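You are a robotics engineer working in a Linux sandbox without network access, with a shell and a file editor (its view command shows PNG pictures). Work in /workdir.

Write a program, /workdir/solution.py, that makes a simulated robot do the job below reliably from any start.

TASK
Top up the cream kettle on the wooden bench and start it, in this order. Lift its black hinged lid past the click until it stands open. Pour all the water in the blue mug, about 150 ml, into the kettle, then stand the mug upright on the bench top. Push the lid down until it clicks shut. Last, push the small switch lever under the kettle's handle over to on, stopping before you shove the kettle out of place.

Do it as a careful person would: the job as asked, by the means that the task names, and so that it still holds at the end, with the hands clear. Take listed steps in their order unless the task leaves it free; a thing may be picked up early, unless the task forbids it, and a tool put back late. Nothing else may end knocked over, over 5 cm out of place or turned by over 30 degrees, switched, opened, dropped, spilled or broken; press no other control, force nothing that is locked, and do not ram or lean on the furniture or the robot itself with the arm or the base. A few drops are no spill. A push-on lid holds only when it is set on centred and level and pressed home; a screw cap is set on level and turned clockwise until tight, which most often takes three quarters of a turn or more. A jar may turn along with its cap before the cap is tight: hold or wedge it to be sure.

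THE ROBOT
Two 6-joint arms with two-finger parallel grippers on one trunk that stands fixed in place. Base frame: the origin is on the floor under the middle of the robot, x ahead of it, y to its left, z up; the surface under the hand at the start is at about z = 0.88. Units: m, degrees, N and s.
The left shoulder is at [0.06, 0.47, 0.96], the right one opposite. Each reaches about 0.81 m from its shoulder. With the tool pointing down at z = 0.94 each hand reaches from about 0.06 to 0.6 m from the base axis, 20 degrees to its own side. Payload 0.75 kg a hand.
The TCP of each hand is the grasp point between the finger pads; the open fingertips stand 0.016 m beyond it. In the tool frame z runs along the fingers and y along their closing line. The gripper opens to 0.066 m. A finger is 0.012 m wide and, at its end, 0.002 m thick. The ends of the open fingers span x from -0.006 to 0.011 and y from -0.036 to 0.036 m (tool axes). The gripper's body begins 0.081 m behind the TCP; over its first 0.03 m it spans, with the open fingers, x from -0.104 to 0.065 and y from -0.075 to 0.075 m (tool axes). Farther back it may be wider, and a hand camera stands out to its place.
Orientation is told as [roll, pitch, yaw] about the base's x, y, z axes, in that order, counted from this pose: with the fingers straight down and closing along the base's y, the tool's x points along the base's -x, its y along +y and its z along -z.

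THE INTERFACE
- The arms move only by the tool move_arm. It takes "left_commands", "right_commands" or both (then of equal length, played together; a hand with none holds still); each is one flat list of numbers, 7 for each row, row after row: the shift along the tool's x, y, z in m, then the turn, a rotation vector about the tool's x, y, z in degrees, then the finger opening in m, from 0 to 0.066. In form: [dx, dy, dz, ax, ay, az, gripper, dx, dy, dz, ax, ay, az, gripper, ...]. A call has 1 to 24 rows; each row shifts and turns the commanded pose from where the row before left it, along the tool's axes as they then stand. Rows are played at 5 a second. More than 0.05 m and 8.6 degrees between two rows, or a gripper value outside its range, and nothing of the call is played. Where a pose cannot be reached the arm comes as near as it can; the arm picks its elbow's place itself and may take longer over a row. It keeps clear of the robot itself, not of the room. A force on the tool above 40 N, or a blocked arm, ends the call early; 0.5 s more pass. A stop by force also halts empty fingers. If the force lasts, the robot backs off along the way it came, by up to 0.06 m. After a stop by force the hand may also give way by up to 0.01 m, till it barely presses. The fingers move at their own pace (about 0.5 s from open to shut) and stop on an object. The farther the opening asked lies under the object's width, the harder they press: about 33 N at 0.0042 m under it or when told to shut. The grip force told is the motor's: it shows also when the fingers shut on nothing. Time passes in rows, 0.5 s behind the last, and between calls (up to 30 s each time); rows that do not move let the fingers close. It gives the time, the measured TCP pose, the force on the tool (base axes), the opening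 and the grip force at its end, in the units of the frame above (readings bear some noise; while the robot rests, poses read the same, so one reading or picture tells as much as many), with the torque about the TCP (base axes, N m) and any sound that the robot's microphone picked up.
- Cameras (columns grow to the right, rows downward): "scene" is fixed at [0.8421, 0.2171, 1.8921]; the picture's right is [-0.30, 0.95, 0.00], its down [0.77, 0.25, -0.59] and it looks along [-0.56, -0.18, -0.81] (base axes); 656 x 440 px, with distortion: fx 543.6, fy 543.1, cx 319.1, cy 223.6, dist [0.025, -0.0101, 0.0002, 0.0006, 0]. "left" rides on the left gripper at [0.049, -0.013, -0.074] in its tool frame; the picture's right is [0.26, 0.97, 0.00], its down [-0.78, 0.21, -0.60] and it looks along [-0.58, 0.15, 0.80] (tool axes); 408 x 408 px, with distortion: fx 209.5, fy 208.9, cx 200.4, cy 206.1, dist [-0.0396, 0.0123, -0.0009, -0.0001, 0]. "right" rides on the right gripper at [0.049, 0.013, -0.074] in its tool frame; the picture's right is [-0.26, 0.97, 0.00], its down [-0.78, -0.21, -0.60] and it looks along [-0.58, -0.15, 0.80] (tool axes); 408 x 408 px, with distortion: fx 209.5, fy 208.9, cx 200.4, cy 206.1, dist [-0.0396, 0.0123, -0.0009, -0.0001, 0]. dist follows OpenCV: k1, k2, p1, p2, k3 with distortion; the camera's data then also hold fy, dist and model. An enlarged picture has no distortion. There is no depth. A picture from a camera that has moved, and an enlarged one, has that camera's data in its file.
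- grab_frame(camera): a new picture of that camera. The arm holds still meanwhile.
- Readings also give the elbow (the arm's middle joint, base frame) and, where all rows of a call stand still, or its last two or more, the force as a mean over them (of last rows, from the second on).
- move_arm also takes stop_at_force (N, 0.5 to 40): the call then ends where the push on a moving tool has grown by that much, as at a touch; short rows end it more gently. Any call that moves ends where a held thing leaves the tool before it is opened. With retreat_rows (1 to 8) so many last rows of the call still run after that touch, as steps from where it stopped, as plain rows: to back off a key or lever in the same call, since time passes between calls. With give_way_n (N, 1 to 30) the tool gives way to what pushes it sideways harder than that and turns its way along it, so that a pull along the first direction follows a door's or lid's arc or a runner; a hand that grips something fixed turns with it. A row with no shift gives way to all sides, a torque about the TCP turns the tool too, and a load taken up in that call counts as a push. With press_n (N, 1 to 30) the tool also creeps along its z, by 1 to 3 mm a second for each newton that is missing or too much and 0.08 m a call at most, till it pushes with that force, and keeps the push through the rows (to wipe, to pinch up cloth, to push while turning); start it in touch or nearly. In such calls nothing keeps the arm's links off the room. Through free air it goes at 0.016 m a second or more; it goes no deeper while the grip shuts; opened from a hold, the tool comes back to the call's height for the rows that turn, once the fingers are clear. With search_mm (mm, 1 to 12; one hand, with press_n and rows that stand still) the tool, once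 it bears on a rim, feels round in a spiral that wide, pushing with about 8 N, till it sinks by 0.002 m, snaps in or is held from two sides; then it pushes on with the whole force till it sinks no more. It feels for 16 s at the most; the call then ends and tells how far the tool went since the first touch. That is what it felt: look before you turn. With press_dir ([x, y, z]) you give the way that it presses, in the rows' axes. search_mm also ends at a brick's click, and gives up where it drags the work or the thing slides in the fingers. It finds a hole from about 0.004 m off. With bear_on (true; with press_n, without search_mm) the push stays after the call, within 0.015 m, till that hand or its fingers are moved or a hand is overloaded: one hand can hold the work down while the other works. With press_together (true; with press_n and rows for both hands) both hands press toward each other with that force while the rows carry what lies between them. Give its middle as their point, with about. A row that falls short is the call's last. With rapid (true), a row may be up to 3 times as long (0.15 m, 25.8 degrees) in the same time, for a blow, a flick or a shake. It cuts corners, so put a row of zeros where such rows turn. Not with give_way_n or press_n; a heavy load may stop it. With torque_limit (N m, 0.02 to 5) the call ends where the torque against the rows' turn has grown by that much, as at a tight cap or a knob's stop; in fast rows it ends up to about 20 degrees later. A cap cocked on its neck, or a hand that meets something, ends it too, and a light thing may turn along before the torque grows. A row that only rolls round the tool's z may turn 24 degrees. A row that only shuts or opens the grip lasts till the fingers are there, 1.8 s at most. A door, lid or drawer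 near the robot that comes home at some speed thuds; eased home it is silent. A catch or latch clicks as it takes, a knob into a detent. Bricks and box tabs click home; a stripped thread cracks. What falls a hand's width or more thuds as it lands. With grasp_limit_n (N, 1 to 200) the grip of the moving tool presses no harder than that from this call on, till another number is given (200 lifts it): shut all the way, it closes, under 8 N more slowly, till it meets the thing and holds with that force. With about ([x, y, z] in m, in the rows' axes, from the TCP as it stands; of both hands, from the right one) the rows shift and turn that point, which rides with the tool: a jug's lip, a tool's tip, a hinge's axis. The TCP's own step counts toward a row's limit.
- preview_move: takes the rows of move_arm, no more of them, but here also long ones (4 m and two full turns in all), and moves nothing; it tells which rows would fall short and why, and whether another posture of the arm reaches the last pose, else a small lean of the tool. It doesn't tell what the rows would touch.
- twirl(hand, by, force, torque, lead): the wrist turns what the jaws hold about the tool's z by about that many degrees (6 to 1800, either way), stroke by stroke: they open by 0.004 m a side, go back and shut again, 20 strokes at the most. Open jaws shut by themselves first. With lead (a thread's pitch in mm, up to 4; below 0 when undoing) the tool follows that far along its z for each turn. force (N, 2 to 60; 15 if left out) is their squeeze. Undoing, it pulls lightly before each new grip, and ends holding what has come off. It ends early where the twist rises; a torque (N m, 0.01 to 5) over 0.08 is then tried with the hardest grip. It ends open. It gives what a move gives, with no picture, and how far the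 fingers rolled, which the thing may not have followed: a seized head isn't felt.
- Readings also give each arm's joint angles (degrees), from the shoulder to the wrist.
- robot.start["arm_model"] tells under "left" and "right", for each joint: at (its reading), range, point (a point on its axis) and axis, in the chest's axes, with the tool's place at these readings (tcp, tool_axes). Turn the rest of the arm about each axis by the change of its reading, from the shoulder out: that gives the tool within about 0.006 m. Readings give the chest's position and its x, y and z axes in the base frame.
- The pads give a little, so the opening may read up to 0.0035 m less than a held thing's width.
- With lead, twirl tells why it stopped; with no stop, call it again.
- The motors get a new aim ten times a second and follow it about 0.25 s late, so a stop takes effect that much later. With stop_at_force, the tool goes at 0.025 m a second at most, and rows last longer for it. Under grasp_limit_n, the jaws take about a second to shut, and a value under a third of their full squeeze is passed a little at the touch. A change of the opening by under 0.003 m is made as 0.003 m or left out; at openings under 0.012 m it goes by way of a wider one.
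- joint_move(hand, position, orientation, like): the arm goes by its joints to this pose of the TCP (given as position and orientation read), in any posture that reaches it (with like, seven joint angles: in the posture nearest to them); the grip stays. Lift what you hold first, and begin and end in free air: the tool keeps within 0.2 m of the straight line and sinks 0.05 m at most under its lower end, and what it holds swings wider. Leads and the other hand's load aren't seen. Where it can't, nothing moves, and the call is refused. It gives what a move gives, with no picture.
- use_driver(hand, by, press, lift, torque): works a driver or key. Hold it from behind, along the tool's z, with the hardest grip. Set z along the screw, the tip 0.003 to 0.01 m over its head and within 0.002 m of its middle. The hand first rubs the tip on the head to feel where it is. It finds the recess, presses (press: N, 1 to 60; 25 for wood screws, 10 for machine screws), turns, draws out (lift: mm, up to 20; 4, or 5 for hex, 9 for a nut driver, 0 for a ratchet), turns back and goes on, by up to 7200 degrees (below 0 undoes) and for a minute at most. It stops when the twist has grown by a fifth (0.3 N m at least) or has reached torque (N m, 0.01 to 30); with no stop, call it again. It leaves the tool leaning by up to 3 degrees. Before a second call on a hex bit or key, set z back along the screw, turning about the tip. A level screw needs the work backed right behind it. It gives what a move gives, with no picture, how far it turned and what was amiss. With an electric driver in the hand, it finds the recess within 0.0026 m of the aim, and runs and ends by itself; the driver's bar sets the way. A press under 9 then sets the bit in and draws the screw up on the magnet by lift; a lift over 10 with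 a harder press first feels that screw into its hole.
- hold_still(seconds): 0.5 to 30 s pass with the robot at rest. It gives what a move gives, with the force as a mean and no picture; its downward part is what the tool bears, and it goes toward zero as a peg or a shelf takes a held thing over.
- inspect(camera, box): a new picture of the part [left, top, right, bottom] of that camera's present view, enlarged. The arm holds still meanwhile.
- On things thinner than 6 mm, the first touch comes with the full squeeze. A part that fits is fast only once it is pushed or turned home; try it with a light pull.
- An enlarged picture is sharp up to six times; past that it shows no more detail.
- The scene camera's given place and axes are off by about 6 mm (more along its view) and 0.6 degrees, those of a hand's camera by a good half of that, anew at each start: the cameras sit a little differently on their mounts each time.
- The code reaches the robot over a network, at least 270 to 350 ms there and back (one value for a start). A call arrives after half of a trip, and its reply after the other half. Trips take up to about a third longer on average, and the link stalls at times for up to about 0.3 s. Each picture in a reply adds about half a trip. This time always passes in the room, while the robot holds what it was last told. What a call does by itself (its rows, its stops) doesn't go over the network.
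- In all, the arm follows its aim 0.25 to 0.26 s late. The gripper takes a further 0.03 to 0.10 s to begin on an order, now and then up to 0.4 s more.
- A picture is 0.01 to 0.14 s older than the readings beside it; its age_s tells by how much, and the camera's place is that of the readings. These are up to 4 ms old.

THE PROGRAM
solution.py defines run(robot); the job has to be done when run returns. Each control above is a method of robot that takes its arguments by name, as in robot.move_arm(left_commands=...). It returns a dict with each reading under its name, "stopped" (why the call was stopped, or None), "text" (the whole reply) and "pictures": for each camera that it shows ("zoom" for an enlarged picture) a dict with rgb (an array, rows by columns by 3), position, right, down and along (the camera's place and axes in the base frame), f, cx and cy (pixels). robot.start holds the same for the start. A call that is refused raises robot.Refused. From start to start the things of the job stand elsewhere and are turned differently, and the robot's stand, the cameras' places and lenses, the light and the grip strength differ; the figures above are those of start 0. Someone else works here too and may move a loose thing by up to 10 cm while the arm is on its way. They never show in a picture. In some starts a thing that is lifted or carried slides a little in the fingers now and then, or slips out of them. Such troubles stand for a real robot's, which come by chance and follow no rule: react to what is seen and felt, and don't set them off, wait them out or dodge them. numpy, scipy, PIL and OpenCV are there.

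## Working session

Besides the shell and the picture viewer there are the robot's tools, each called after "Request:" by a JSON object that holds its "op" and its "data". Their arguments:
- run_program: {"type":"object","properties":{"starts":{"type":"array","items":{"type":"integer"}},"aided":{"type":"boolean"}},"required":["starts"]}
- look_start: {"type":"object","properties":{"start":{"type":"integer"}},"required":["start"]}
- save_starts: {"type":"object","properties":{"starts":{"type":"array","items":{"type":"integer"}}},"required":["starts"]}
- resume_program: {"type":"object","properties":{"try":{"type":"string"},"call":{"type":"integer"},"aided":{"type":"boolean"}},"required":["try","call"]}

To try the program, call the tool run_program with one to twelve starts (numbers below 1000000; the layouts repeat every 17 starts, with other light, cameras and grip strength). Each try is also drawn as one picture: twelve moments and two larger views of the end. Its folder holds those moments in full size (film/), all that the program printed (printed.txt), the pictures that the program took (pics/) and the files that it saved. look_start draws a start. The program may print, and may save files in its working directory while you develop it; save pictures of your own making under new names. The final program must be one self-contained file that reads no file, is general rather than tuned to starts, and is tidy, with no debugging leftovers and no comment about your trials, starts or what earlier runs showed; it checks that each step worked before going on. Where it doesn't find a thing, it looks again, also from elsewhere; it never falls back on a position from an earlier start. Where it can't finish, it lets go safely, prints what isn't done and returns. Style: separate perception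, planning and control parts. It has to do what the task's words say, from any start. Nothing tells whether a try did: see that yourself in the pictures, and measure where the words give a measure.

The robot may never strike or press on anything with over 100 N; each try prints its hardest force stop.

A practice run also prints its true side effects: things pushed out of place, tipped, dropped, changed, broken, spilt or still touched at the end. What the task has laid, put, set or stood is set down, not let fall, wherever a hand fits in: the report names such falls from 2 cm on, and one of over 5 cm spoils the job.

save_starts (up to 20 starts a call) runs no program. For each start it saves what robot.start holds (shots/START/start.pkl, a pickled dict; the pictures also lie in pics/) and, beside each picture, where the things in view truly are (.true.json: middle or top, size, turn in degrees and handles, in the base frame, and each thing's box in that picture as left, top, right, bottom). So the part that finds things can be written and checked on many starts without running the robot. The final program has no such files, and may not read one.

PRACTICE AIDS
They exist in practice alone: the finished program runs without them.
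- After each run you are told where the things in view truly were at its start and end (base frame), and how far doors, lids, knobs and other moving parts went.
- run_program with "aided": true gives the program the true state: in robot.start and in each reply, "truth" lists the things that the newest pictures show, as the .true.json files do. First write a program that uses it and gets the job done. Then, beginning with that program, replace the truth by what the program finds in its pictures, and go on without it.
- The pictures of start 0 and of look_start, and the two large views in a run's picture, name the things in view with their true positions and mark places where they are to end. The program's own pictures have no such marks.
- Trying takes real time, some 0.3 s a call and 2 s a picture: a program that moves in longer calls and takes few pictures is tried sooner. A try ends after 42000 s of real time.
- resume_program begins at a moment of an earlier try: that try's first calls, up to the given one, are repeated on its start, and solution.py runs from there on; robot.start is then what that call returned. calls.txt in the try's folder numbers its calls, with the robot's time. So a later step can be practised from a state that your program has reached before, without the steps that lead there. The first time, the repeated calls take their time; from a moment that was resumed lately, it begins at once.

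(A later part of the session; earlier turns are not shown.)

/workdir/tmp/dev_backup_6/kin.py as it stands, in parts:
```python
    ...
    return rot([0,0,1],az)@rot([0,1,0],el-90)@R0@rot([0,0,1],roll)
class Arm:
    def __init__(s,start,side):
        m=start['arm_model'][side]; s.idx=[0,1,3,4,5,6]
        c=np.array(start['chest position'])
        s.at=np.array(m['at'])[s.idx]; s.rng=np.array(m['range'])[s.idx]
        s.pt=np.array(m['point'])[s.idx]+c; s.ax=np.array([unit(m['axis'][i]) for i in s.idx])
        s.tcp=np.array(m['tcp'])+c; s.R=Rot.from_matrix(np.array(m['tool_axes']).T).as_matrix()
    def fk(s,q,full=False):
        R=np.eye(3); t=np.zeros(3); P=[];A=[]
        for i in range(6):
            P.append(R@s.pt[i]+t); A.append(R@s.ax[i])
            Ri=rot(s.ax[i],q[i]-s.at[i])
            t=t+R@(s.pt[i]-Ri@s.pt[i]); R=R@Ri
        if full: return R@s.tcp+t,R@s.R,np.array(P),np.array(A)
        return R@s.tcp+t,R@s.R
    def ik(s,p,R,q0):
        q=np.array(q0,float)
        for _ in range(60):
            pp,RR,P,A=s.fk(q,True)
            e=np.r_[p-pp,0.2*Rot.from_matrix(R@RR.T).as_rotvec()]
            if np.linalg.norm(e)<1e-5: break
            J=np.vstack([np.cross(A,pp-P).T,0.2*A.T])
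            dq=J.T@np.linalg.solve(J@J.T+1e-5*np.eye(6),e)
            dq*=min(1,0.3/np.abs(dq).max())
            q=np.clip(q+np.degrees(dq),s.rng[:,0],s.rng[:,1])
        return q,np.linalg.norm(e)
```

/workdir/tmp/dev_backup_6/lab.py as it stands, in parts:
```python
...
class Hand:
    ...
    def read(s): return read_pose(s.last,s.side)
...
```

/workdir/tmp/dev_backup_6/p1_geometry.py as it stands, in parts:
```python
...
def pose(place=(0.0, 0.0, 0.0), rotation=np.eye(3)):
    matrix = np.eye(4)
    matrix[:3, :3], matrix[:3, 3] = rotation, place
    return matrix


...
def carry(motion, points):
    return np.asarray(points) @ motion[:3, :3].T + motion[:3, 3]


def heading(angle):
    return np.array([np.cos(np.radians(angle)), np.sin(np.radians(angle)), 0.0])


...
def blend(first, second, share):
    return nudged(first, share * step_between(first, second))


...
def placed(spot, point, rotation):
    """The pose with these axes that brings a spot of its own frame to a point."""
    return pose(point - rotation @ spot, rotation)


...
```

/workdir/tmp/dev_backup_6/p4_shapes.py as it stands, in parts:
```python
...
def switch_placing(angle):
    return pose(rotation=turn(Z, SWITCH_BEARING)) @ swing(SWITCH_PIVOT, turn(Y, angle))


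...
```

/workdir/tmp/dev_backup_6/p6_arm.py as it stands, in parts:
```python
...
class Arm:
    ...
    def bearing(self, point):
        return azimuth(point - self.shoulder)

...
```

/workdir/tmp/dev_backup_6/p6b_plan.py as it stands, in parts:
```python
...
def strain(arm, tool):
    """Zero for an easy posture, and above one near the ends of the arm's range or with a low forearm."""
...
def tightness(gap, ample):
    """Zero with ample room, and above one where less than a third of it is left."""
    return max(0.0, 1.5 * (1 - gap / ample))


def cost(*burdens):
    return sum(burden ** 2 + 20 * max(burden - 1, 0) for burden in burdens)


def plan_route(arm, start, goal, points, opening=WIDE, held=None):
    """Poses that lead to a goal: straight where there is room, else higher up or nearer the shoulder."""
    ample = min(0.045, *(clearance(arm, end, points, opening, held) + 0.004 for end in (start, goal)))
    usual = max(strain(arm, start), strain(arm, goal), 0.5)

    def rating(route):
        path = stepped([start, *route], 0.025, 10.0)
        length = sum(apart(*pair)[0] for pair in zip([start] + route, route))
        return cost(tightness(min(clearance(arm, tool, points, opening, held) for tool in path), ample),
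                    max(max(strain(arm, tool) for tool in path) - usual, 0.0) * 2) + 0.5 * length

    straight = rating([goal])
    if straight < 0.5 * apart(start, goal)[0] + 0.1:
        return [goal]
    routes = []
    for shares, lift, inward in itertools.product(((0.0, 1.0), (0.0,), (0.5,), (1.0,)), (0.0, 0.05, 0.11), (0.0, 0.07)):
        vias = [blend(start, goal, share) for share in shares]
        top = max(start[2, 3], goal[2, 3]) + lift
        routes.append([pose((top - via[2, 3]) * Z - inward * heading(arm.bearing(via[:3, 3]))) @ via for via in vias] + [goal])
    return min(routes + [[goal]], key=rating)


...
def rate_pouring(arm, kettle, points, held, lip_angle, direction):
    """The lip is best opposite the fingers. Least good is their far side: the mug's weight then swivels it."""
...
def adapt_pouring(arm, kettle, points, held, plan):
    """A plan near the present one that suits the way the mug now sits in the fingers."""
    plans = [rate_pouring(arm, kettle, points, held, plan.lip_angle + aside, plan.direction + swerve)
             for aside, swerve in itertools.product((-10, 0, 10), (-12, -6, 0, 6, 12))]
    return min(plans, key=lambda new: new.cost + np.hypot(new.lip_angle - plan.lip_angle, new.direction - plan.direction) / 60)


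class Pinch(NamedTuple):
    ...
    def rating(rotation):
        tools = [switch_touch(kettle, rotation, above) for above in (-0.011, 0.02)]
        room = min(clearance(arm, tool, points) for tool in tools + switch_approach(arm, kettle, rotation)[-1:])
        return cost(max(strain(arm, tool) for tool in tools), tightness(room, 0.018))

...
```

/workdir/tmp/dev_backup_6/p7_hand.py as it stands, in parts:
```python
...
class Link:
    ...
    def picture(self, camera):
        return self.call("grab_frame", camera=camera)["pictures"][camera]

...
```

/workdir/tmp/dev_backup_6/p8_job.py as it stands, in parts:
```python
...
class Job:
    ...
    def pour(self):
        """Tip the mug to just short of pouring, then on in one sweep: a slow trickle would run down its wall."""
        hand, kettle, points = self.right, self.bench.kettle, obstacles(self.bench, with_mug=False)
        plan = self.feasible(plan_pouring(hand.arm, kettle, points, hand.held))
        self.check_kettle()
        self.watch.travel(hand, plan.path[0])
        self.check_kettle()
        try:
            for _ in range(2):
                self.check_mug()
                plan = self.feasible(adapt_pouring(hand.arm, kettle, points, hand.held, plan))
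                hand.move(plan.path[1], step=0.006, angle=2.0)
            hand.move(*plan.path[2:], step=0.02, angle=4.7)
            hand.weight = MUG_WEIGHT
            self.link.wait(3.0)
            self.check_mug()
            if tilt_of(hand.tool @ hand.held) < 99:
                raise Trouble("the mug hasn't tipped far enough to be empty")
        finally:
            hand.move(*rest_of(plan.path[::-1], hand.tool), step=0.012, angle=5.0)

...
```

```bash
cd /workdir; cat dev/base.py dev/lab2.py dev/lab3.py dev/faults.py dev/summ.py; cat solution.py
```

```text
import pickle,json,sys,os,time
for f in ['p0_head','p1_geometry','p3_edges']: exec(open(f'/workdir/dev/{f}.py').read())
from mont import montage
np.set_printoptions(suppress=True,precision=4,linewidth=160)
def draw(view,outline,s=1.5,im=None,reach=2):
    if im is None: im=cv2.resize(view.picture['rgb'],None,fx=s,fy=s,interpolation=cv2.INTER_CUBIC)
    here,across,gap,st=nearest_edges(view,outline,reach)
    fr=view.sample(view.free,here)
    for p,g,t,f in zip(here,gap,st,fr):
        c=(0,255,0) if t>0.2 and abs(g)<1.5 else ((255,0,0) if f>0.5 else (0,0,255))
        cv2.circle(im,tuple(np.round(((p+0.5)*s-0.5)*8).astype(int).tolist()),8,c,-1,cv2.LINE_AA,3)
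    return im
def ray(view,uv):
    p=view.picture; K=np.array([[p['f'],0,p['cx']],[0,p.get('fy',p['f']),p['cy']],[0,0,1]])
    xy=cv2.undistortPoints(np.array(uv,float).reshape(-1,1,2),K,np.array(p.get('dist',np.zeros(5)))).reshape(-1,2)
    return np.c_[xy,np.ones(len(xy))]@view.camera[:3,:3].T
def rectify(view,frame,xr,yr,res):
    """picture resampled on the x-y plane of frame"""
    xs=np.arange(xr[0],xr[1],res); ys=np.arange(yr[1],yr[0],-res)
    P=np.stack([*np.meshgrid(xs,ys),np.zeros((len(ys),len(xs)))],-1)
    uv=view.pixels(carry(frame,P)).astype(np.float32)
    im=cv2.remap(view.picture['rgb'],uv[...,0],uv[...,1],cv2.INTER_CUBIC)
    im=(255*(im/255.)**0.6).astype(np.uint8)
    for x in np.arange(np.ceil(xr[0]*100),xr[1]*100):
        c=int(round((x/100-xr[0])/res)); im[::4,c:c+1]=(0,255,255); cv2.putText(im,str(int(x)),(c+2,12),0,0.4,(255,0,0),1)
    for y in np.arange(np.ceil(yr[0]*100),yr[1]*100):
        r=int(round((yr[1]-y/100)/res)); im[r:r+1,::4]=(0,255,255); cv2.putText(im,str(int(y)),(2,r-2),0,0.4,(255,0,0),1)
    return im
def read_pose(r,side): return pose(r[side+'_position'],Rotation.from_euler('xyz',r[side+'_orientation'],degrees=True).as_matrix()@TOOL_DOWN)
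"""experiment harness"""
from base import *
for f in ['p4_shapes','p5_find','p6_arm','p6b_plan','p7_hand','p8_job']: exec(open(f'/workdir/dev/{f}.py').read())
def truth(r): return {t['name']:t for t in r.get('truth',[])}
def true_kettle(T): 
    k=T['kettle']; return standing(np.array(k['centre'])-0.031*heading(k['yaw']),k['yaw'])
def true_mug(T): 
    k=T['mug']; return standing(np.array(k['centre'])-0.019*heading(k['yaw']),k['yaw'])
def load(s):
    st=pickle.load(open(f'/workdir/shots/{s}/start.pkl','rb')); T={t['name']:t for t in json.load(open(f'/workdir/shots/{s}/pics/000_scene.true.json'))['things']}
    return st,T
def true_press(T): return standing(T['badge press ram']['centre'],0)
def true_bench(T,lid=0.0):
    b=Bench(); b.kettle,b.mug,b.press,b.lid=true_kettle(T),true_mug(T),true_press(T),lid; return b
"""instrumented run of the real job"""
import sys; sys.path.insert(0,'/workdir/dev')
from base import *
SRC=globals().get('SRC')
exec(open('/workdir/dev/lab2.py').read())
LOG=[]; MOVES=[]; OUT=open('trace.txt','w'); ST={'truth':{},'job':None}
def note(*a): print(*a,file=OUT,flush=True)
def mm(v): return np.round(np.asarray(v)*1000,1)
def caller(d=2):
    f=sys._getframe(d); n=[]
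    while f and len(n)<2:
        c=f.f_code.co_name
        if (c in Job.__dict__ or c in('survey','scout','locate_mug')) and c not in('__init__','check_mug','check_kettle'): n.append(c)
        f=f.f_back
    return n[0] if n else '-'
_call=Link.call
def call(s,name,**a):
    r=_call(s,name,**a)
    if 'truth' in r and r['truth']: ST['truth']={**ST['truth'],**truth(r)}
    if name in('move_arm','hold_still'):
        e=[l for l in r['text'].split('\n') if not l.startswith(('left_','right_','chest','clock','right joints','left joints','stop','the hardest','hardest'))]
        side='left' if 'left_commands' in a else 'right'
        MOVES.append(dict(side=side,where=caller(),cmd=s.commands[side],reading={k:v for k,v in r.items() if k not in('pictures','truth')}))
        if e or r['stopped']:
            note('   !',caller(),side,r['clock'],(r['stopped'] or '')[:100],*e)
            if r['stopped'] or any('click' not in l for l in e): print('   !',caller(),side,r['clock'],(r['stopped'] or '')[:100],*[l[:100] for l in e])
    return r
Link.call=call
_look=Hand.look
def look(s,**k):
    v=_look(s,**k); b=ST['job'].bench
    LOG.append(dict(tag=caller(),side=s.side,pic=v.picture,camera=v.camera,tool=s.tool,read=s.read,g=s.width,mount=s.mount,q=s.link.reading[s.side+'_joint angles'],truth=ST['truth'],kettle=b.kettle,mug=b.mug,lid=b.lid,held=s.held,clock=s.link.reading['clock'])); v.log=LOG[-1]; ST['view']=v
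    return v
Hand.look=look
_pic=Link.picture
def picture(s,camera):
    p=_pic(s,camera)
    if camera=='scene': LOG.append(dict(tag=caller(),side='scene',pic=p,truth=ST['truth']))
    return p
Link.picture=picture
_fp=find_press
def find_press(view):
    p=_fp(view); T=ST['truth']; k=ST['job'].bench.kettle
    note(len(LOG)-1,'press',None if p is None else mm(p[:2,3]),'err',mm(((p-k)-(true_press(T)-ST['K']))[:2,3]) if p is not None and 'badge press ram' in T else '?'); return p
_settle=Hand.settle
def settle(s,*tools,**k):
    ST['offs']=[]; ST['goal']=tools[-1]
    try: _settle(s,*tools,**k)
    finally: SETTLES.append((caller(),s.side,k.get('tolerance',0.002),ST.pop('offs')))
Hand.settle=settle; SETTLES=[]
_move=Hand.move
def move(s,*a,**k):
    _move(s,*a,**k)
    if 'offs' in ST: ST['offs'].append(round(apart(s.tool,ST['goal'])[0]*1000,1))
Hand.move=move
_fit=fit_shape
def fit_shape(view,shape,expected,*a):
    f=_fit(view,shape,expected,*a)
    if hasattr(view,'log'):
        L=view.log; L.update(drawn=draw(view,seen_outline(view,shape,f.pose)),fit=f.pose,at=expected,support=f.support,count=f.count)
        sh=apart(expected@inv(f.pose)@L['tool'],L['tool']); x=''
        note(len(LOG)-1,L['clock'],L['tag'],L['side'][0],f'sup {f.support:.2f} {f.count} shift {sh[0]*1000:.1f} {sh[1]:.1f}',x)
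    return f
def geo(held):
    ax=held[:3,2]; fw=unit(np.cross(Y,ax)); fw*=np.sign(fw[2]); e=TIP_EDGE-carry(held,MUG_HEIGHT*Z)
    return 'dip %.0f depth %.1f ahead %.1f roll %.1f'%(np.degrees(np.arcsin(-ax[2])),-e@ax*1000,e@fw*1000,np.degrees(np.arcsin(ax[1])))
_fh=fit_held_mug
def fit_held_mug(view,held):
    f=_fh(view,held); L=view.log; L.update(drawn=draw(view,seen_outline(view,held_mug_outline,f.pose),s=4),fit=f.pose,support=f.support,count=f.count); w=L['tool']@f.pose; x=f'tilt {tilt_of(w):.0f}'
    if L['tag']=='take_mug': note('    planned',geo(held))
    if 'mug' in L['truth'] and 'K' in ST:
        m=L['truth']['mug']; x+=f"/{m['tilt']} err {mm(carry(w,[0.019,0,0.0475])-L['kettle'][:3,3]-(m['centre']-ST['K'][:3,3]))}"
    note(len(LOG)-1,L['clock'],L['tag'],f'held {f.support:.2f} {f.count}',geo(f.pose),x,'g',L['g'],'str %.2f'%ST['job'].right.arm.stretch(L['read'])); return f
_ap=adapt_pouring
def adapt_pouring(arm,kettle,points,held,plan):
    p=_ap(arm,kettle,points,held,plan); note('    plan',np.round(plan[:3],1),np.round(p[:3],1)); return p
_fk=find_kettle
def find_kettle(view):
    k=_fk(view); T=ST['truth']
    if 'kettle' in T: ST['K']=true_kettle(T)
    note(len(LOG)-1,'find kettle',None if k is None else (mm(k[:2,3]),round(azimuth(k[:,0]),1)),'true',(mm(ST['K'][:2,3]),T['kettle']['yaw'],T.get('kettle lid',{}).get('now')) if 'kettle' in T else None); return k
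_nm=Bench.note_mug
def note_mug(s,view,seen):
    _nm(s,view,seen); T=ST['truth']
    note('    mug',mm(s.mug[:2,3]),round(azimuth(s.mug[:,0])),f'{s.handle.max():.2f}',f"err {mm((s.mug-s.kettle)[:3,3]-(true_mug(T)-ST['K'])[:3,3])} {wrap(azimuth(s.mug[:,0])-T['mug']['yaw']):.0f}" if 'mug' in T and 'K' in ST and s.kettle is not None else '')
Bench.note_mug=note_mug
_push=Hand.push
def push(s,tool,force):
    _push(s,tool,force)
    note('    push',caller(),s.side[0],np.round(np.linalg.norm(force),1),'off',mm((s.tool-tool)[:3,3]),'F',np.round(s.link.reading[s.side+'_ft_force']).astype(int),'g',s.width)
Hand.push=push
_lg=lamp_glows
def lamp_glows(view,kettle):
    face=carry(kettle@switch_placing(SWITCH_ON),box_points((0.104,-0.006,0.042),(0.119,0.006,0.042),0.001)); l=view.sample(view.light,view.pixels(face))
    note('    lamp',np.round([l.max(),np.median(l)],2),'free',view.sample(view.free,view.pixels(face)).mean().round(2),'true',ST['truth'].get('kettle switch',{}).get('now')); return _lg(view,kettle)
_lso=lid_angle
def lid_angle(view,kettle):
    disc = carry(kettle @ lid_placing(LID_OPEN), box_points((-0.03, -0.033, 0.218), (0.01, 0.033, 0.218), 0.005))
    light, green, free = (view.sample(layer, view.pixels(disc)) for layer in (view.light, view.green, view.free))
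    note('    lid dark',round((free * ((light < -0.7) & (green > -0.15))).mean(),2),'true',ST['truth'].get('kettle lid',{}).get('now')); return _lso(view,kettle)
_ac=Hand.align_camera
def align_camera(s,picture):
    m=s.mount; _ac(s,picture); note('    mount',s.side,round(s.mount_support,2),mm((s.mount-m)[:3,3]))
Hand.align_camera=align_camera
_init=Job.__init__
def init(s,robot): ST['job']=s; ST['truth']=truth(robot.start); _init(s,robot)
Job.__init__=init
_run=run
def run(robot):
    try: _run(robot)
    finally: pickle.dump(LOG,open('log.pkl','wb')); pickle.dump(MOVES,open('moves.pkl','wb')); pickle.dump(SETTLES,open('settles.pkl','wb'))

FAULTS=json.load(open('/workdir/tmp/faults.json')) if os.path.exists('/workdir/tmp/faults.json') else {}
if FAULTS: exec(open('/workdir/dev/faults.py').read())

"""made-up troubles, picked by layout"""
def layout():
    if 'layout' not in ST:
        m=np.array(ST['truth']['mug']['centre']) if 'mug' in ST['truth'] else None
        ST['layout']=6 if m is None else min(range(17),key=lambda s:np.linalg.norm(np.array(load(s)[1].get('mug',{'centre':[9,9,9]})['centre'])-m))
    return ST['layout']
def fault(name):
    key='done '+name
    if name in FAULTS.get(str(layout()),[]) and key not in ST: ST[key]=1; print('FAULT',name); note('FAULT',name); return True
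def wrap_method(cls,name,before=None,after=None):
    old=getattr(cls,name)
    def new(s,*a,**k):
        if before: before(s,*a,**k)
        r=old(s,*a,**k)
        if after: after(s,*a,**k)
        return r
    new.__name__=name; setattr(cls,name,new)
def first(s,link):
    layout()
    if fault('blind'):
        link.robot.start['pictures']['scene']['rgb']=np.full((440,656,3),90,np.uint8); pic=Link.picture
        Link.picture=lambda l,c:{**pic(l,c),'rgb':np.full((440,656,3),90,np.uint8)} if c=='scene' else pic(l,c)
wrap_method(Watch,'__init__',before=first)
def mugshift(s):
    if fault('mug early'): s.bench.mug=pose([0.06,-0.07,0])@s.bench.mug
wrap_method(Watch,'locate_mug',before=mugshift)
def mugshift2(s):
    if fault('mug'): s.bench.mug=pose([-0.05,-0.05,0])@s.bench.mug
wrap_method(Job,'take_mug',before=mugshift2)
def mugshift3(s,hand):
    if fault('mug late'): s.bench.mug=pose([0.02,-0.025,0])@s.bench.mug
    elif fault('mug rim'): s.bench.mug=pose(0.015*hand.tool[:3,1])@s.bench.mug
wrap_method(Watch,'sight_mug',after=mugshift3)
def kettleshift(s):
    if fault('kettle'): s.bench.kettle=pose([0.04,0.05,0])@s.bench.kettle
wrap_method(Watch,'survey',after=kettleshift)
def slip(s):
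    if fault('slip'):
        h=s.right; h.move(pose(-0.03*Z)@h.tool); h.link.play('right',[h.link.commands['right']]*2,0.02); raise Trouble('the held thing left the tool')
wrap_method(Job,'pour',before=slip)
_swing=Job.swing_lid
def swing_lid(s,angles):
    angles=list(angles)
    if angles[0]<30 and fault('half open'): _swing(s,angles[:3]); raise Trouble('made up')
    if angles[0]<30 and fault('ajar'): raise Trouble('made up')
    if angles[0]>30 and fault('half shut'): _swing(s,angles[:4]); raise Trouble('made up')
    _swing(s,angles)
Job.swing_lid=swing_lid
def nopush(s,home,forces):
    if forces[0]==2 and fault('no click'): raise Trouble('made up')
    if forces[0]!=2 and fault('no switch'): raise Trouble('made up')
wrap_method(Job,'push_to_click',before=nopush)
_wait=Link.wait
def wait(s,t):
    _wait(s,t)
    if fault('after pour'): raise Trouble('made up')
Link.wait=wait
"""short account of runs: summ.py 019"""
import sys,glob,re,pickle,numpy as np
for d in sorted(sum([glob.glob(f'/workdir/runs/{p}_*') for p in sys.argv[1:]],[])):
    T=open(d+'/trace.txt').read().split('\n'); o=d.split('/')[-1]
    K=[np.array([float(x) for x in re.findall(r'-?\d+\.?\d*',l.split('true')[1].replace('float64',''))][:3]) for l in T if 'find kettle' in l and 'true (' in l]
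    o+=' kettle %.1f %.0f'%(max(np.hypot(*(k-K[0])[:2]) for k in K),max(abs(k[2]-K[0][2]) for k in K))
    def lo(tag):
        v=[(float(m[1]),int(m[2])) for l in T for m in [re.search(tag+r' (?:sup )?(\d\.\d+) (\d+)',l)] if m]
        return '%.2f/%d'%(min(x[0] for x in v),min(x[1] for x in v)) if v else '-'
    o+=' | sup '+' '.join(f'{n} {lo(t)}' for n,t in (('sv','survey .'),('rim','holding_kettle r'),('knob','holding_knob l'),('mug','take_mug r'),('held','held'),('sw','switch_on l')))
    H=[l for l in T if ' held ' in l and 'dip' in l]; dips=[int(re.search(r'dip (-?\d+)',l)[1]) for l in H]; dep=[float(re.search(r'depth (-?[\d.]+)',l)[1]) for l in H]
    E=[np.array([float(x) for x in re.search(r'err \[(.*?)\]',l)[1].split()]) for l in H if ' pour ' in l and 'err' in l]
    if H: o+=' | dip %d-%d depth %.0f-%.0f'%(min(dips),max(dips),min(dep),max(dep))+(' err %.0f'%max(np.linalg.norm(e) for e in E) if E else '')
    F=[];last=None
    for l in T:
        m=re.search(r'push (unlatch_lid|push_to_click) l ([\d.]+)',l)
        if m: last=m[2]
        elif last and 'press_rim' not in l and '!' not in l: F.append(last); last=None
    o+=' | F '+' '.join(F)
    M=pickle.load(open(d+'/moves.pkl','rb')); o+=' read %.0f'%max(np.linalg.norm(m['reading'][m['side']+'_ft_force']) for m in M)
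    print(o)
import sys; sys.path.insert(0,'/workdir/dev')
from lab3 import run
```

```bash
cd /workdir; sed -i 's/hand.move(\*plan.path\[2:\], step=0.02, angle=4.7)/hand.move(*plan.path[2:], step=0.03, angle=5.9)/' dev/p8_job.py; grep -n "plan.path\[2:\]" dev/p8_job.py; cat dev/exp_pour.py; cat dev/t14.py
cat > dev/p0_head.py <<'EOF'
"""Top up the kettle from the mug and switch it on.

Perception fits the outlines of known shapes to the pictures. Planning turns the things'
poses into hand poses and routes. Control plays these on the soft arms, corrects each
hand by what its camera shows, and checks every step before it goes on to the next.
"""

import itertools
from contextlib import contextmanager, suppress
from functools import partial
from typing import NamedTuple

import cv2
import numpy as np
from numpy.linalg import inv
from scipy.linalg import block_diag
from scipy.ndimage import gaussian_filter1d, map_coordinates, maximum_filter
from scipy.spatial import ConvexHull
from scipy.spatial.transform import Rotation

BENCH_Z = 0.88
EOF
cat > dev/build.py <<'EOF'
import re,ast,collections
parts=['p0_head','p1_geometry','p3_edges','p4_shapes','p5_find','p6_arm','p6b_plan','p7_hand','p8_job']
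src='\n\n\n'.join(open(f'/workdir/dev/{p}.py').read().strip('\n') for p in parts)+'\n'
open('/workdir/solution.py','w').write(src)
tree=ast.parse(src)
names=collections.Counter(re.findall(r'[A-Za-z_]\w*',src))
defs=set()
for n in ast.walk(tree):
    if isinstance(n,(ast.FunctionDef,ast.ClassDef)): defs.add(n.name)
    elif isinstance(n,ast.Name) and isinstance(n.ctx,ast.Store): defs.add(n.id)
    elif isinstance(n,ast.alias): defs.add(n.asname or n.name)
    elif isinstance(n,ast.arg): defs.add(n.arg)
print('lines',src.count('\n'),'unused',[d for d in defs if names[d]<2])
print('long',[(i+1,len(l)) for i,l in enumerate(src.split('\n')) if len(l)>120])
EOF
python3 dev/build.py; python3 -m pyflakes solution.py 2>&1 | head; python3 -c "import time; t=time.time(); import solution; print(time.time()-t)"
```

```text
285:            hand.move(*plan.path[2:], step=0.03, angle=5.9)
import sys; sys.path.insert(0,'/workdir/dev')
from lab2 import *
def run(robot):
    try: go(robot)
    finally: save()
def state(robot,K,tag,P=None):
    T=scene(robot,carry(K,[0,0,0.24]) if P is None else P,0.2,tag); k=T.get('mug',{}); print('  truth',tag,{a:b for a,b in k.items() if a not in('name','box','size','handles')},T.get('kettle lid',{}).get('now')); return T
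def go(robot):
    T=truth(robot.start); K=true_kettle(T); M=true_mug(T); P=true_press(T)
    R=LabHand(robot,'right'); L=LabHand(robot,'left')
    RR=pose([0.26,-0.33,1.19],aim(30,55)); LR=pose([0.26,0.25,1.19],aim(-45,45))
    R.move(RR); L.move(LR)
    for back,up in ((0.08,0.06),(0.025,0.02)):
        R.settle(rim_hold(R.arm,K,up,back)); R.sight(kettle_outline,K,'r')
    R.opening=0.0; R.settle(rim_hold(R.arm,K,0.006)); G=rim_hold(R.arm,K,-0.006); R.move(G,step=0.004); R.move(G,push=-8*Z); R.say('press',G,K)
    G=knob_hold(L.arm,K,0)
    for back,up in ((0.09,0.045),(0.025,0.008)):
        L.settle(pose(up*Z)@G@pose(-back*Z)); L.sight(kettle_outline,K,'l')
    L.opening=0.04; L.settle(G); L.grip(0.0); G=L.tool; up=K[:3,:3]@unit([0.25,0,1])
    for F in np.arange(1,14,1.5):
        s=L.move(pose(0.003*up)@G,push=F*up); L.say(f'lift {F}',G,K)
        if apart(L.tool,G)[0]>0.008: break
    L.move(*[knob_hold(L.arm,K,a) for a in range(20,81,10)],step=0.008,angle=3)
    L.grip(0.045); L.move(knob_hold(L.arm,K,80)@pose(-0.06*Z),LR)
    R.move(rim_hold(R.arm,K,0.02),rim_hold(R.arm,K,0.06,0.08)); R.opening=WIDE
    pts=obstacles(K,82,P); o=plan_pinch(R.arm,M,K,pts); G=o[4]; print(o[:4],o[5:])
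    b=heading(azimuth(G[:3,2]))
    for back,up in ((0.05,0.11),(0.0,0.045)):
        R.settle(pose(up*Z-back*b)@G); R.sight(mug_outline,M,'m')
    R.opening=0.03; R.settle(pose(0.03*Z)@G); R.settle(G,step=0.01); R.say('at',G); R.grip(0.0); R.say('pinch',G)
    held=inv(R.tool)@M
    def inhand(tag):
        v=R.view(tag); f=fit_shape(v,mug_outline,v.tool@held,v.tool[:3,3],(5,5,5,.003,.003,.003),12); LOG[-1]['drawn']=draw(v,seen_outline(v,mug_outline,f.pose))
        h=inv(v.tool)@f.pose; print('inhand',tag,round(f.support,2),f.count,'turn',turn_vector((inv(held)@h)[:3,:3]).round(1),'top',((carry(inv(held)@h,MUG_HEIGHT*Z)-MUG_HEIGHT*Z)*1000).round(1),'tilt',np.degrees(np.arccos(f.pose[2,2])).round(1),'g',R.width); return h
    inhand('pinched'); state(robot,K,'pinched',M[:3,3]+0.1*Z)
    R.weight=4.0; U=pose(0.05*Z)@G; R.move(U,step=0.008); R.say('up',U); R.settle(U); R.say('up',U); print(R.trim)
    held=inhand('lifted'); state(robot,K,'lifted',M[:3,3]+0.1*Z)
    pl=plan_pouring(R.arm,K,pts,held); path=pour_path(K,held,pl.lip_angle,pl.direction); print(pl)
    H=pose(0.15*Z)@G; R.move(H,path[0],step=0.012,angle=3); R.settle(path[0]); inhand('p0'); R.sight(partial(kettle_outline,lid=82),K,'k',use=False)
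    for i,p in enumerate(path[1:]):
        R.move(p,step=0.006,angle=2); R.say(f'pour {POUR_STAGES[i+1][0]}',p)
        if i in (1,3,5,6): inhand(f'p{i+1}'); state(robot,K,f'p{i+1}')
        if i in (3,4): R.weight-=0.7
    robot.hold_still(seconds=1.5)
    R.move(*path[::-1][1:],step=0.012,angle=5); held=inhand('back'); D=M@inv(held)
    R.move(pose(0.15*Z)@D,step=0.015); R.settle(pose(0.02*Z)@D); R.say('over',pose(0.02*Z)@D); held=inhand('over'); state(robot,K,'over',M[:3,3]+0.1*Z); D=M@inv(held)
    R.move(pose(-0.004*Z)@D,step=0.004); R.say('down',D); R.weight=0; R.move(pose(-0.004*Z)@D); R.say('down',D); state(robot,K,'down',M[:3,3]+0.1*Z)
    R.grip(0.03); R.move(pose(0.05*Z)@D,step=0.01); R.opening=WIDE; R.move(pose(0.12*Z-0.05*b)@D); R.sight(mug_outline,M,'end',use=False)
from lab2 import *
d=sys.argv[1]; L=pickle.load(open(f'/workdir/runs/{d}/log.pkl','rb')); ims=[];lab=[]
for i,l in enumerate(L):
    if l['tag'] in('survey','switch_on','locate_mug') and l['clock']>100 and len(ims)<8:
        v=View(l['pic']); v.camera=l['at']@inv(l['fit'])@l['camera'] if 'fit' in l else l['camera']; K=l['kettle']
        xs=np.arange(-0.2,0.24,0.001); ys=np.arange(0.16,-0.28,-0.001); P=np.stack([*np.meshgrid(xs,ys),np.zeros((len(ys),len(xs)))],-1)+K[:3,3]
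        uv=v.pixels(P).astype(np.float32); im=cv2.remap(l['pic']['rgb'],uv[...,0],uv[...,1],cv2.INTER_CUBIC)
        f=im.astype(np.float32); m=np.median(f[f.sum(2)>150],0); ims.append(np.clip(128+(f/m-1)*200,0,255).astype(np.uint8)); lab.append(f"{i} {l['tag']} {l['side']}")
montage(ims,'/workdir/tmp/a.png',cols=4,size=380,labels=lab)
lines 1615 unused []
long [(254, 121), (740, 126), (892, 127), (989, 127), (1003, 123), (1021, 124)]
python3.13: No module named pyflakes
0.25625085830688477
```

```bash
cd /workdir; for n in 254 740 892 989 1003 1021; do sed -n "${n}p" solution.py; done; python3 dev/t14.py 039_start205; ls runs/039_start205; cat runs/039_start205/calls.txt | head -20
```

```text
    return {**picture, "rgb": cv2.resize(picture["rgb"], None, fx=1 / times, fy=1 / times, interpolation=cv2.INTER_AREA),
        return np.array([about_shoulder[2] / 1.5, about_shoulder @ hinge / 2.4, about_elbow @ hinge / 2.7]), about_wrist / 1.5
        routes.append([pose((top - via[2, 3]) * Z - inward * heading(arm.bearing(via[:3, 3]))) @ via for via in vias] + [goal])
    return min(plans, key=lambda new: new.cost + np.hypot(new.lip_angle - plan.lip_angle, new.direction - plan.direction) / 60)
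    return Pinch(cost(max(strain(arm, tool) for tool in tools), tightness(room, 0.045), abs(swerve) / 120, (54 - dip) / 40,
    return placed(tips[(tips @ rotation[2]).argmin()], carry(kettle @ switch_placing(0), SWITCH_SPOT + above * Z), rotation)
calls.txt
film
film.png
log.pkl
moves.pkl
pics
printed.txt
settles.pkl
solution.py
trace.txt
1 7.1 s move_arm
2 10.0 s move_arm
3 10.3 s grab_frame
4 11.7 s grab_frame
5 12.3 s grab_frame
6 14.7 s move_arm
7 15.0 s grab_frame
8 17.2 s move_arm
9 17.5 s grab_frame
10 19.1 s move_arm
11 20.7 s move_arm
12 21.7 s move_arm
13 23.9 s move_arm
14 24.2 s grab_frame
15 26.6 s move_arm
16 26.9 s grab_frame
17 28.4 s move_arm
18 29.4 s move_arm
19 30.8 s move_arm
20 31.8 s move_arm
```

View /workdir/tmp/a.png

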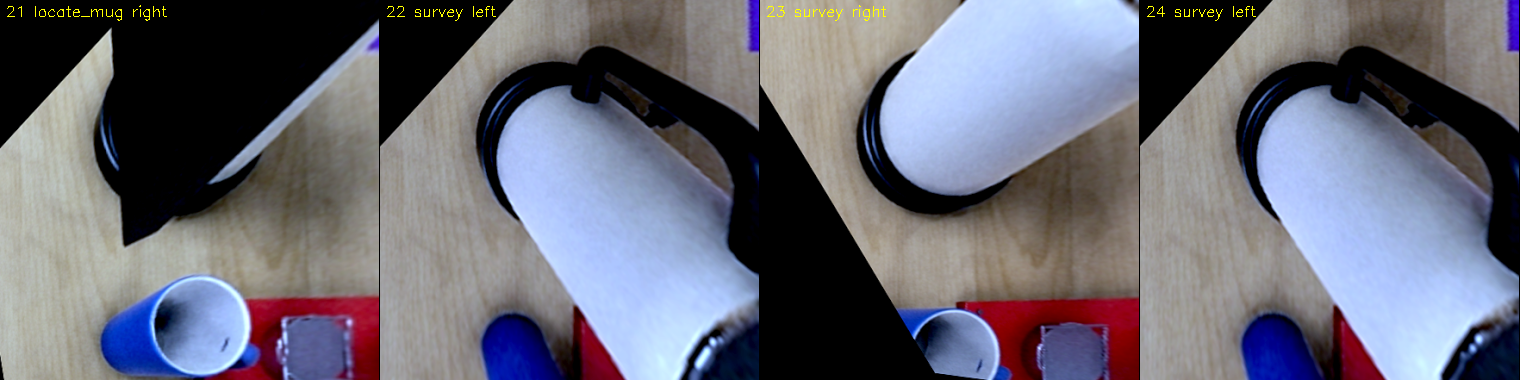

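```bash
cd /workdir; python3 - <<'EOF'
import re
def sub(f,a,b):
    p=f'/workdir/dev/{f}.py'; s=open(p).read(); assert s.count(a)==1,(f,a); open(p,'w').write(s.replace(a,b))
sub('p3_edges','''    return {**picture, "rgb": cv2.resize(picture["rgb"], None, fx=1 / times, fy=1 / times, interpolation=cv2.INTER_AREA),
            "f": picture["f"] / times, "fy": picture.get("fy", picture["f"]) / times,
''','''    rgb = cv2.resize(picture["rgb"], None, fx=1 / times, fy=1 / times, interpolation=cv2.INTER_AREA)
    return {**picture, "rgb": rgb, "f": picture["f"] / times, "fy": picture.get("fy", picture["f"]) / times,
''')
sub('p6_arm','''        return np.array([about_shoulder[2] / 1.5, about_shoulder @ hinge / 2.4, about_elbow @ hinge / 2.7]), about_wrist / 1.5
''','''        torques = np.array([about_shoulder[2], about_shoulder @ hinge, about_elbow @ hinge])
        return torques / JOINT_STIFFNESS, about_wrist / WRIST_STIFFNESS
''')
sub('p6_arm','''class Arm:
''','''# In N m a degree.
JOINT_STIFFNESS, WRIST_STIFFNESS = np.array([1.5, 2.4, 2.7]), 1.5


class Arm:
''')
sub('p6b_plan','''    for shares, lift, inward in itertools.product(((0.0, 1.0), (0.0,), (0.5,), (1.0,)), (0.0, 0.05, 0.11), (0.0, 0.07)):
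        vias = [blend(start, goal, share) for share in shares]
        top = max(start[2, 3], goal[2, 3]) + lift
        routes.append([pose((top - via[2, 3]) * Z - inward * heading(arm.bearing(via[:3, 3]))) @ via for via in vias] + [goal])
''','''    for shares, lift, inward in itertools.product(((0, 1), (0,), (0.5,), (1,)), (0.0, 0.05, 0.11), (0.0, 0.07)):
        top = max(start[2, 3], goal[2, 3]) + lift
        vias = [blend(start, goal, share) for share in shares]
        vias = [pose((top - via[2, 3]) * Z - inward * heading(arm.bearing(via[:3, 3]))) @ via for via in vias]
        routes.append(vias + [goal])
''')
sub('p6b_plan','''    plans = [rate_pouring(arm, kettle, points, held, plan.lip_angle + aside, plan.direction + swerve)
             for aside, swerve in itertools.product((-10, 0, 10), (-12, -6, 0, 6, 12))]
    return min(plans, key=lambda new: new.cost + np.hypot(new.lip_angle - plan.lip_angle, new.direction - plan.direction) / 60)
''','''    def rating(new):
        return new.cost + np.hypot(new.lip_angle - plan.lip_angle, new.direction - plan.direction) / 60

    return min((rate_pouring(arm, kettle, points, held, plan.lip_angle + aside, plan.direction + swerve)
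                for aside, swerve in itertools.product((-10, 0, 10), (-12, -6, 0, 6, 12))), key=rating)
''')
sub('p6b_plan','''    return Pinch(cost(max(strain(arm, tool) for tool in tools), tightness(room, 0.045), abs(swerve) / 120, (54 - dip) / 40,
                      max(0.0, 62 - abs(handle + 12)) / 17, max(0.0, abs(handle) - 110) / 70), bearing, dip)
''','''    burdens = (max(strain(arm, tool) for tool in tools), tightness(room, 0.045), abs(swerve) / 120, (54 - dip) / 40,
               max(0.0, 62 - abs(handle + 12)) / 17, max(0.0, abs(handle) - 110) / 70)
    return Pinch(cost(*burdens), bearing, dip)
''')
sub('p6b_plan','''    return placed(tips[(tips @ rotation[2]).argmin()], carry(kettle @ switch_placing(0), SWITCH_SPOT + above * Z), rotation)
''','''    spot = carry(kettle @ switch_placing(0), SWITCH_SPOT + above * Z)
    return placed(tips[(tips @ rotation[2]).argmin()], spot, rotation)
''')
EOF
python3 dev/build.py; python3 -c "import solution"; cp -r dev tmp/dev_backup_7; cp solution.py tmp/solution_v1.py
```

```text
lines 1625 unused []
long []
```

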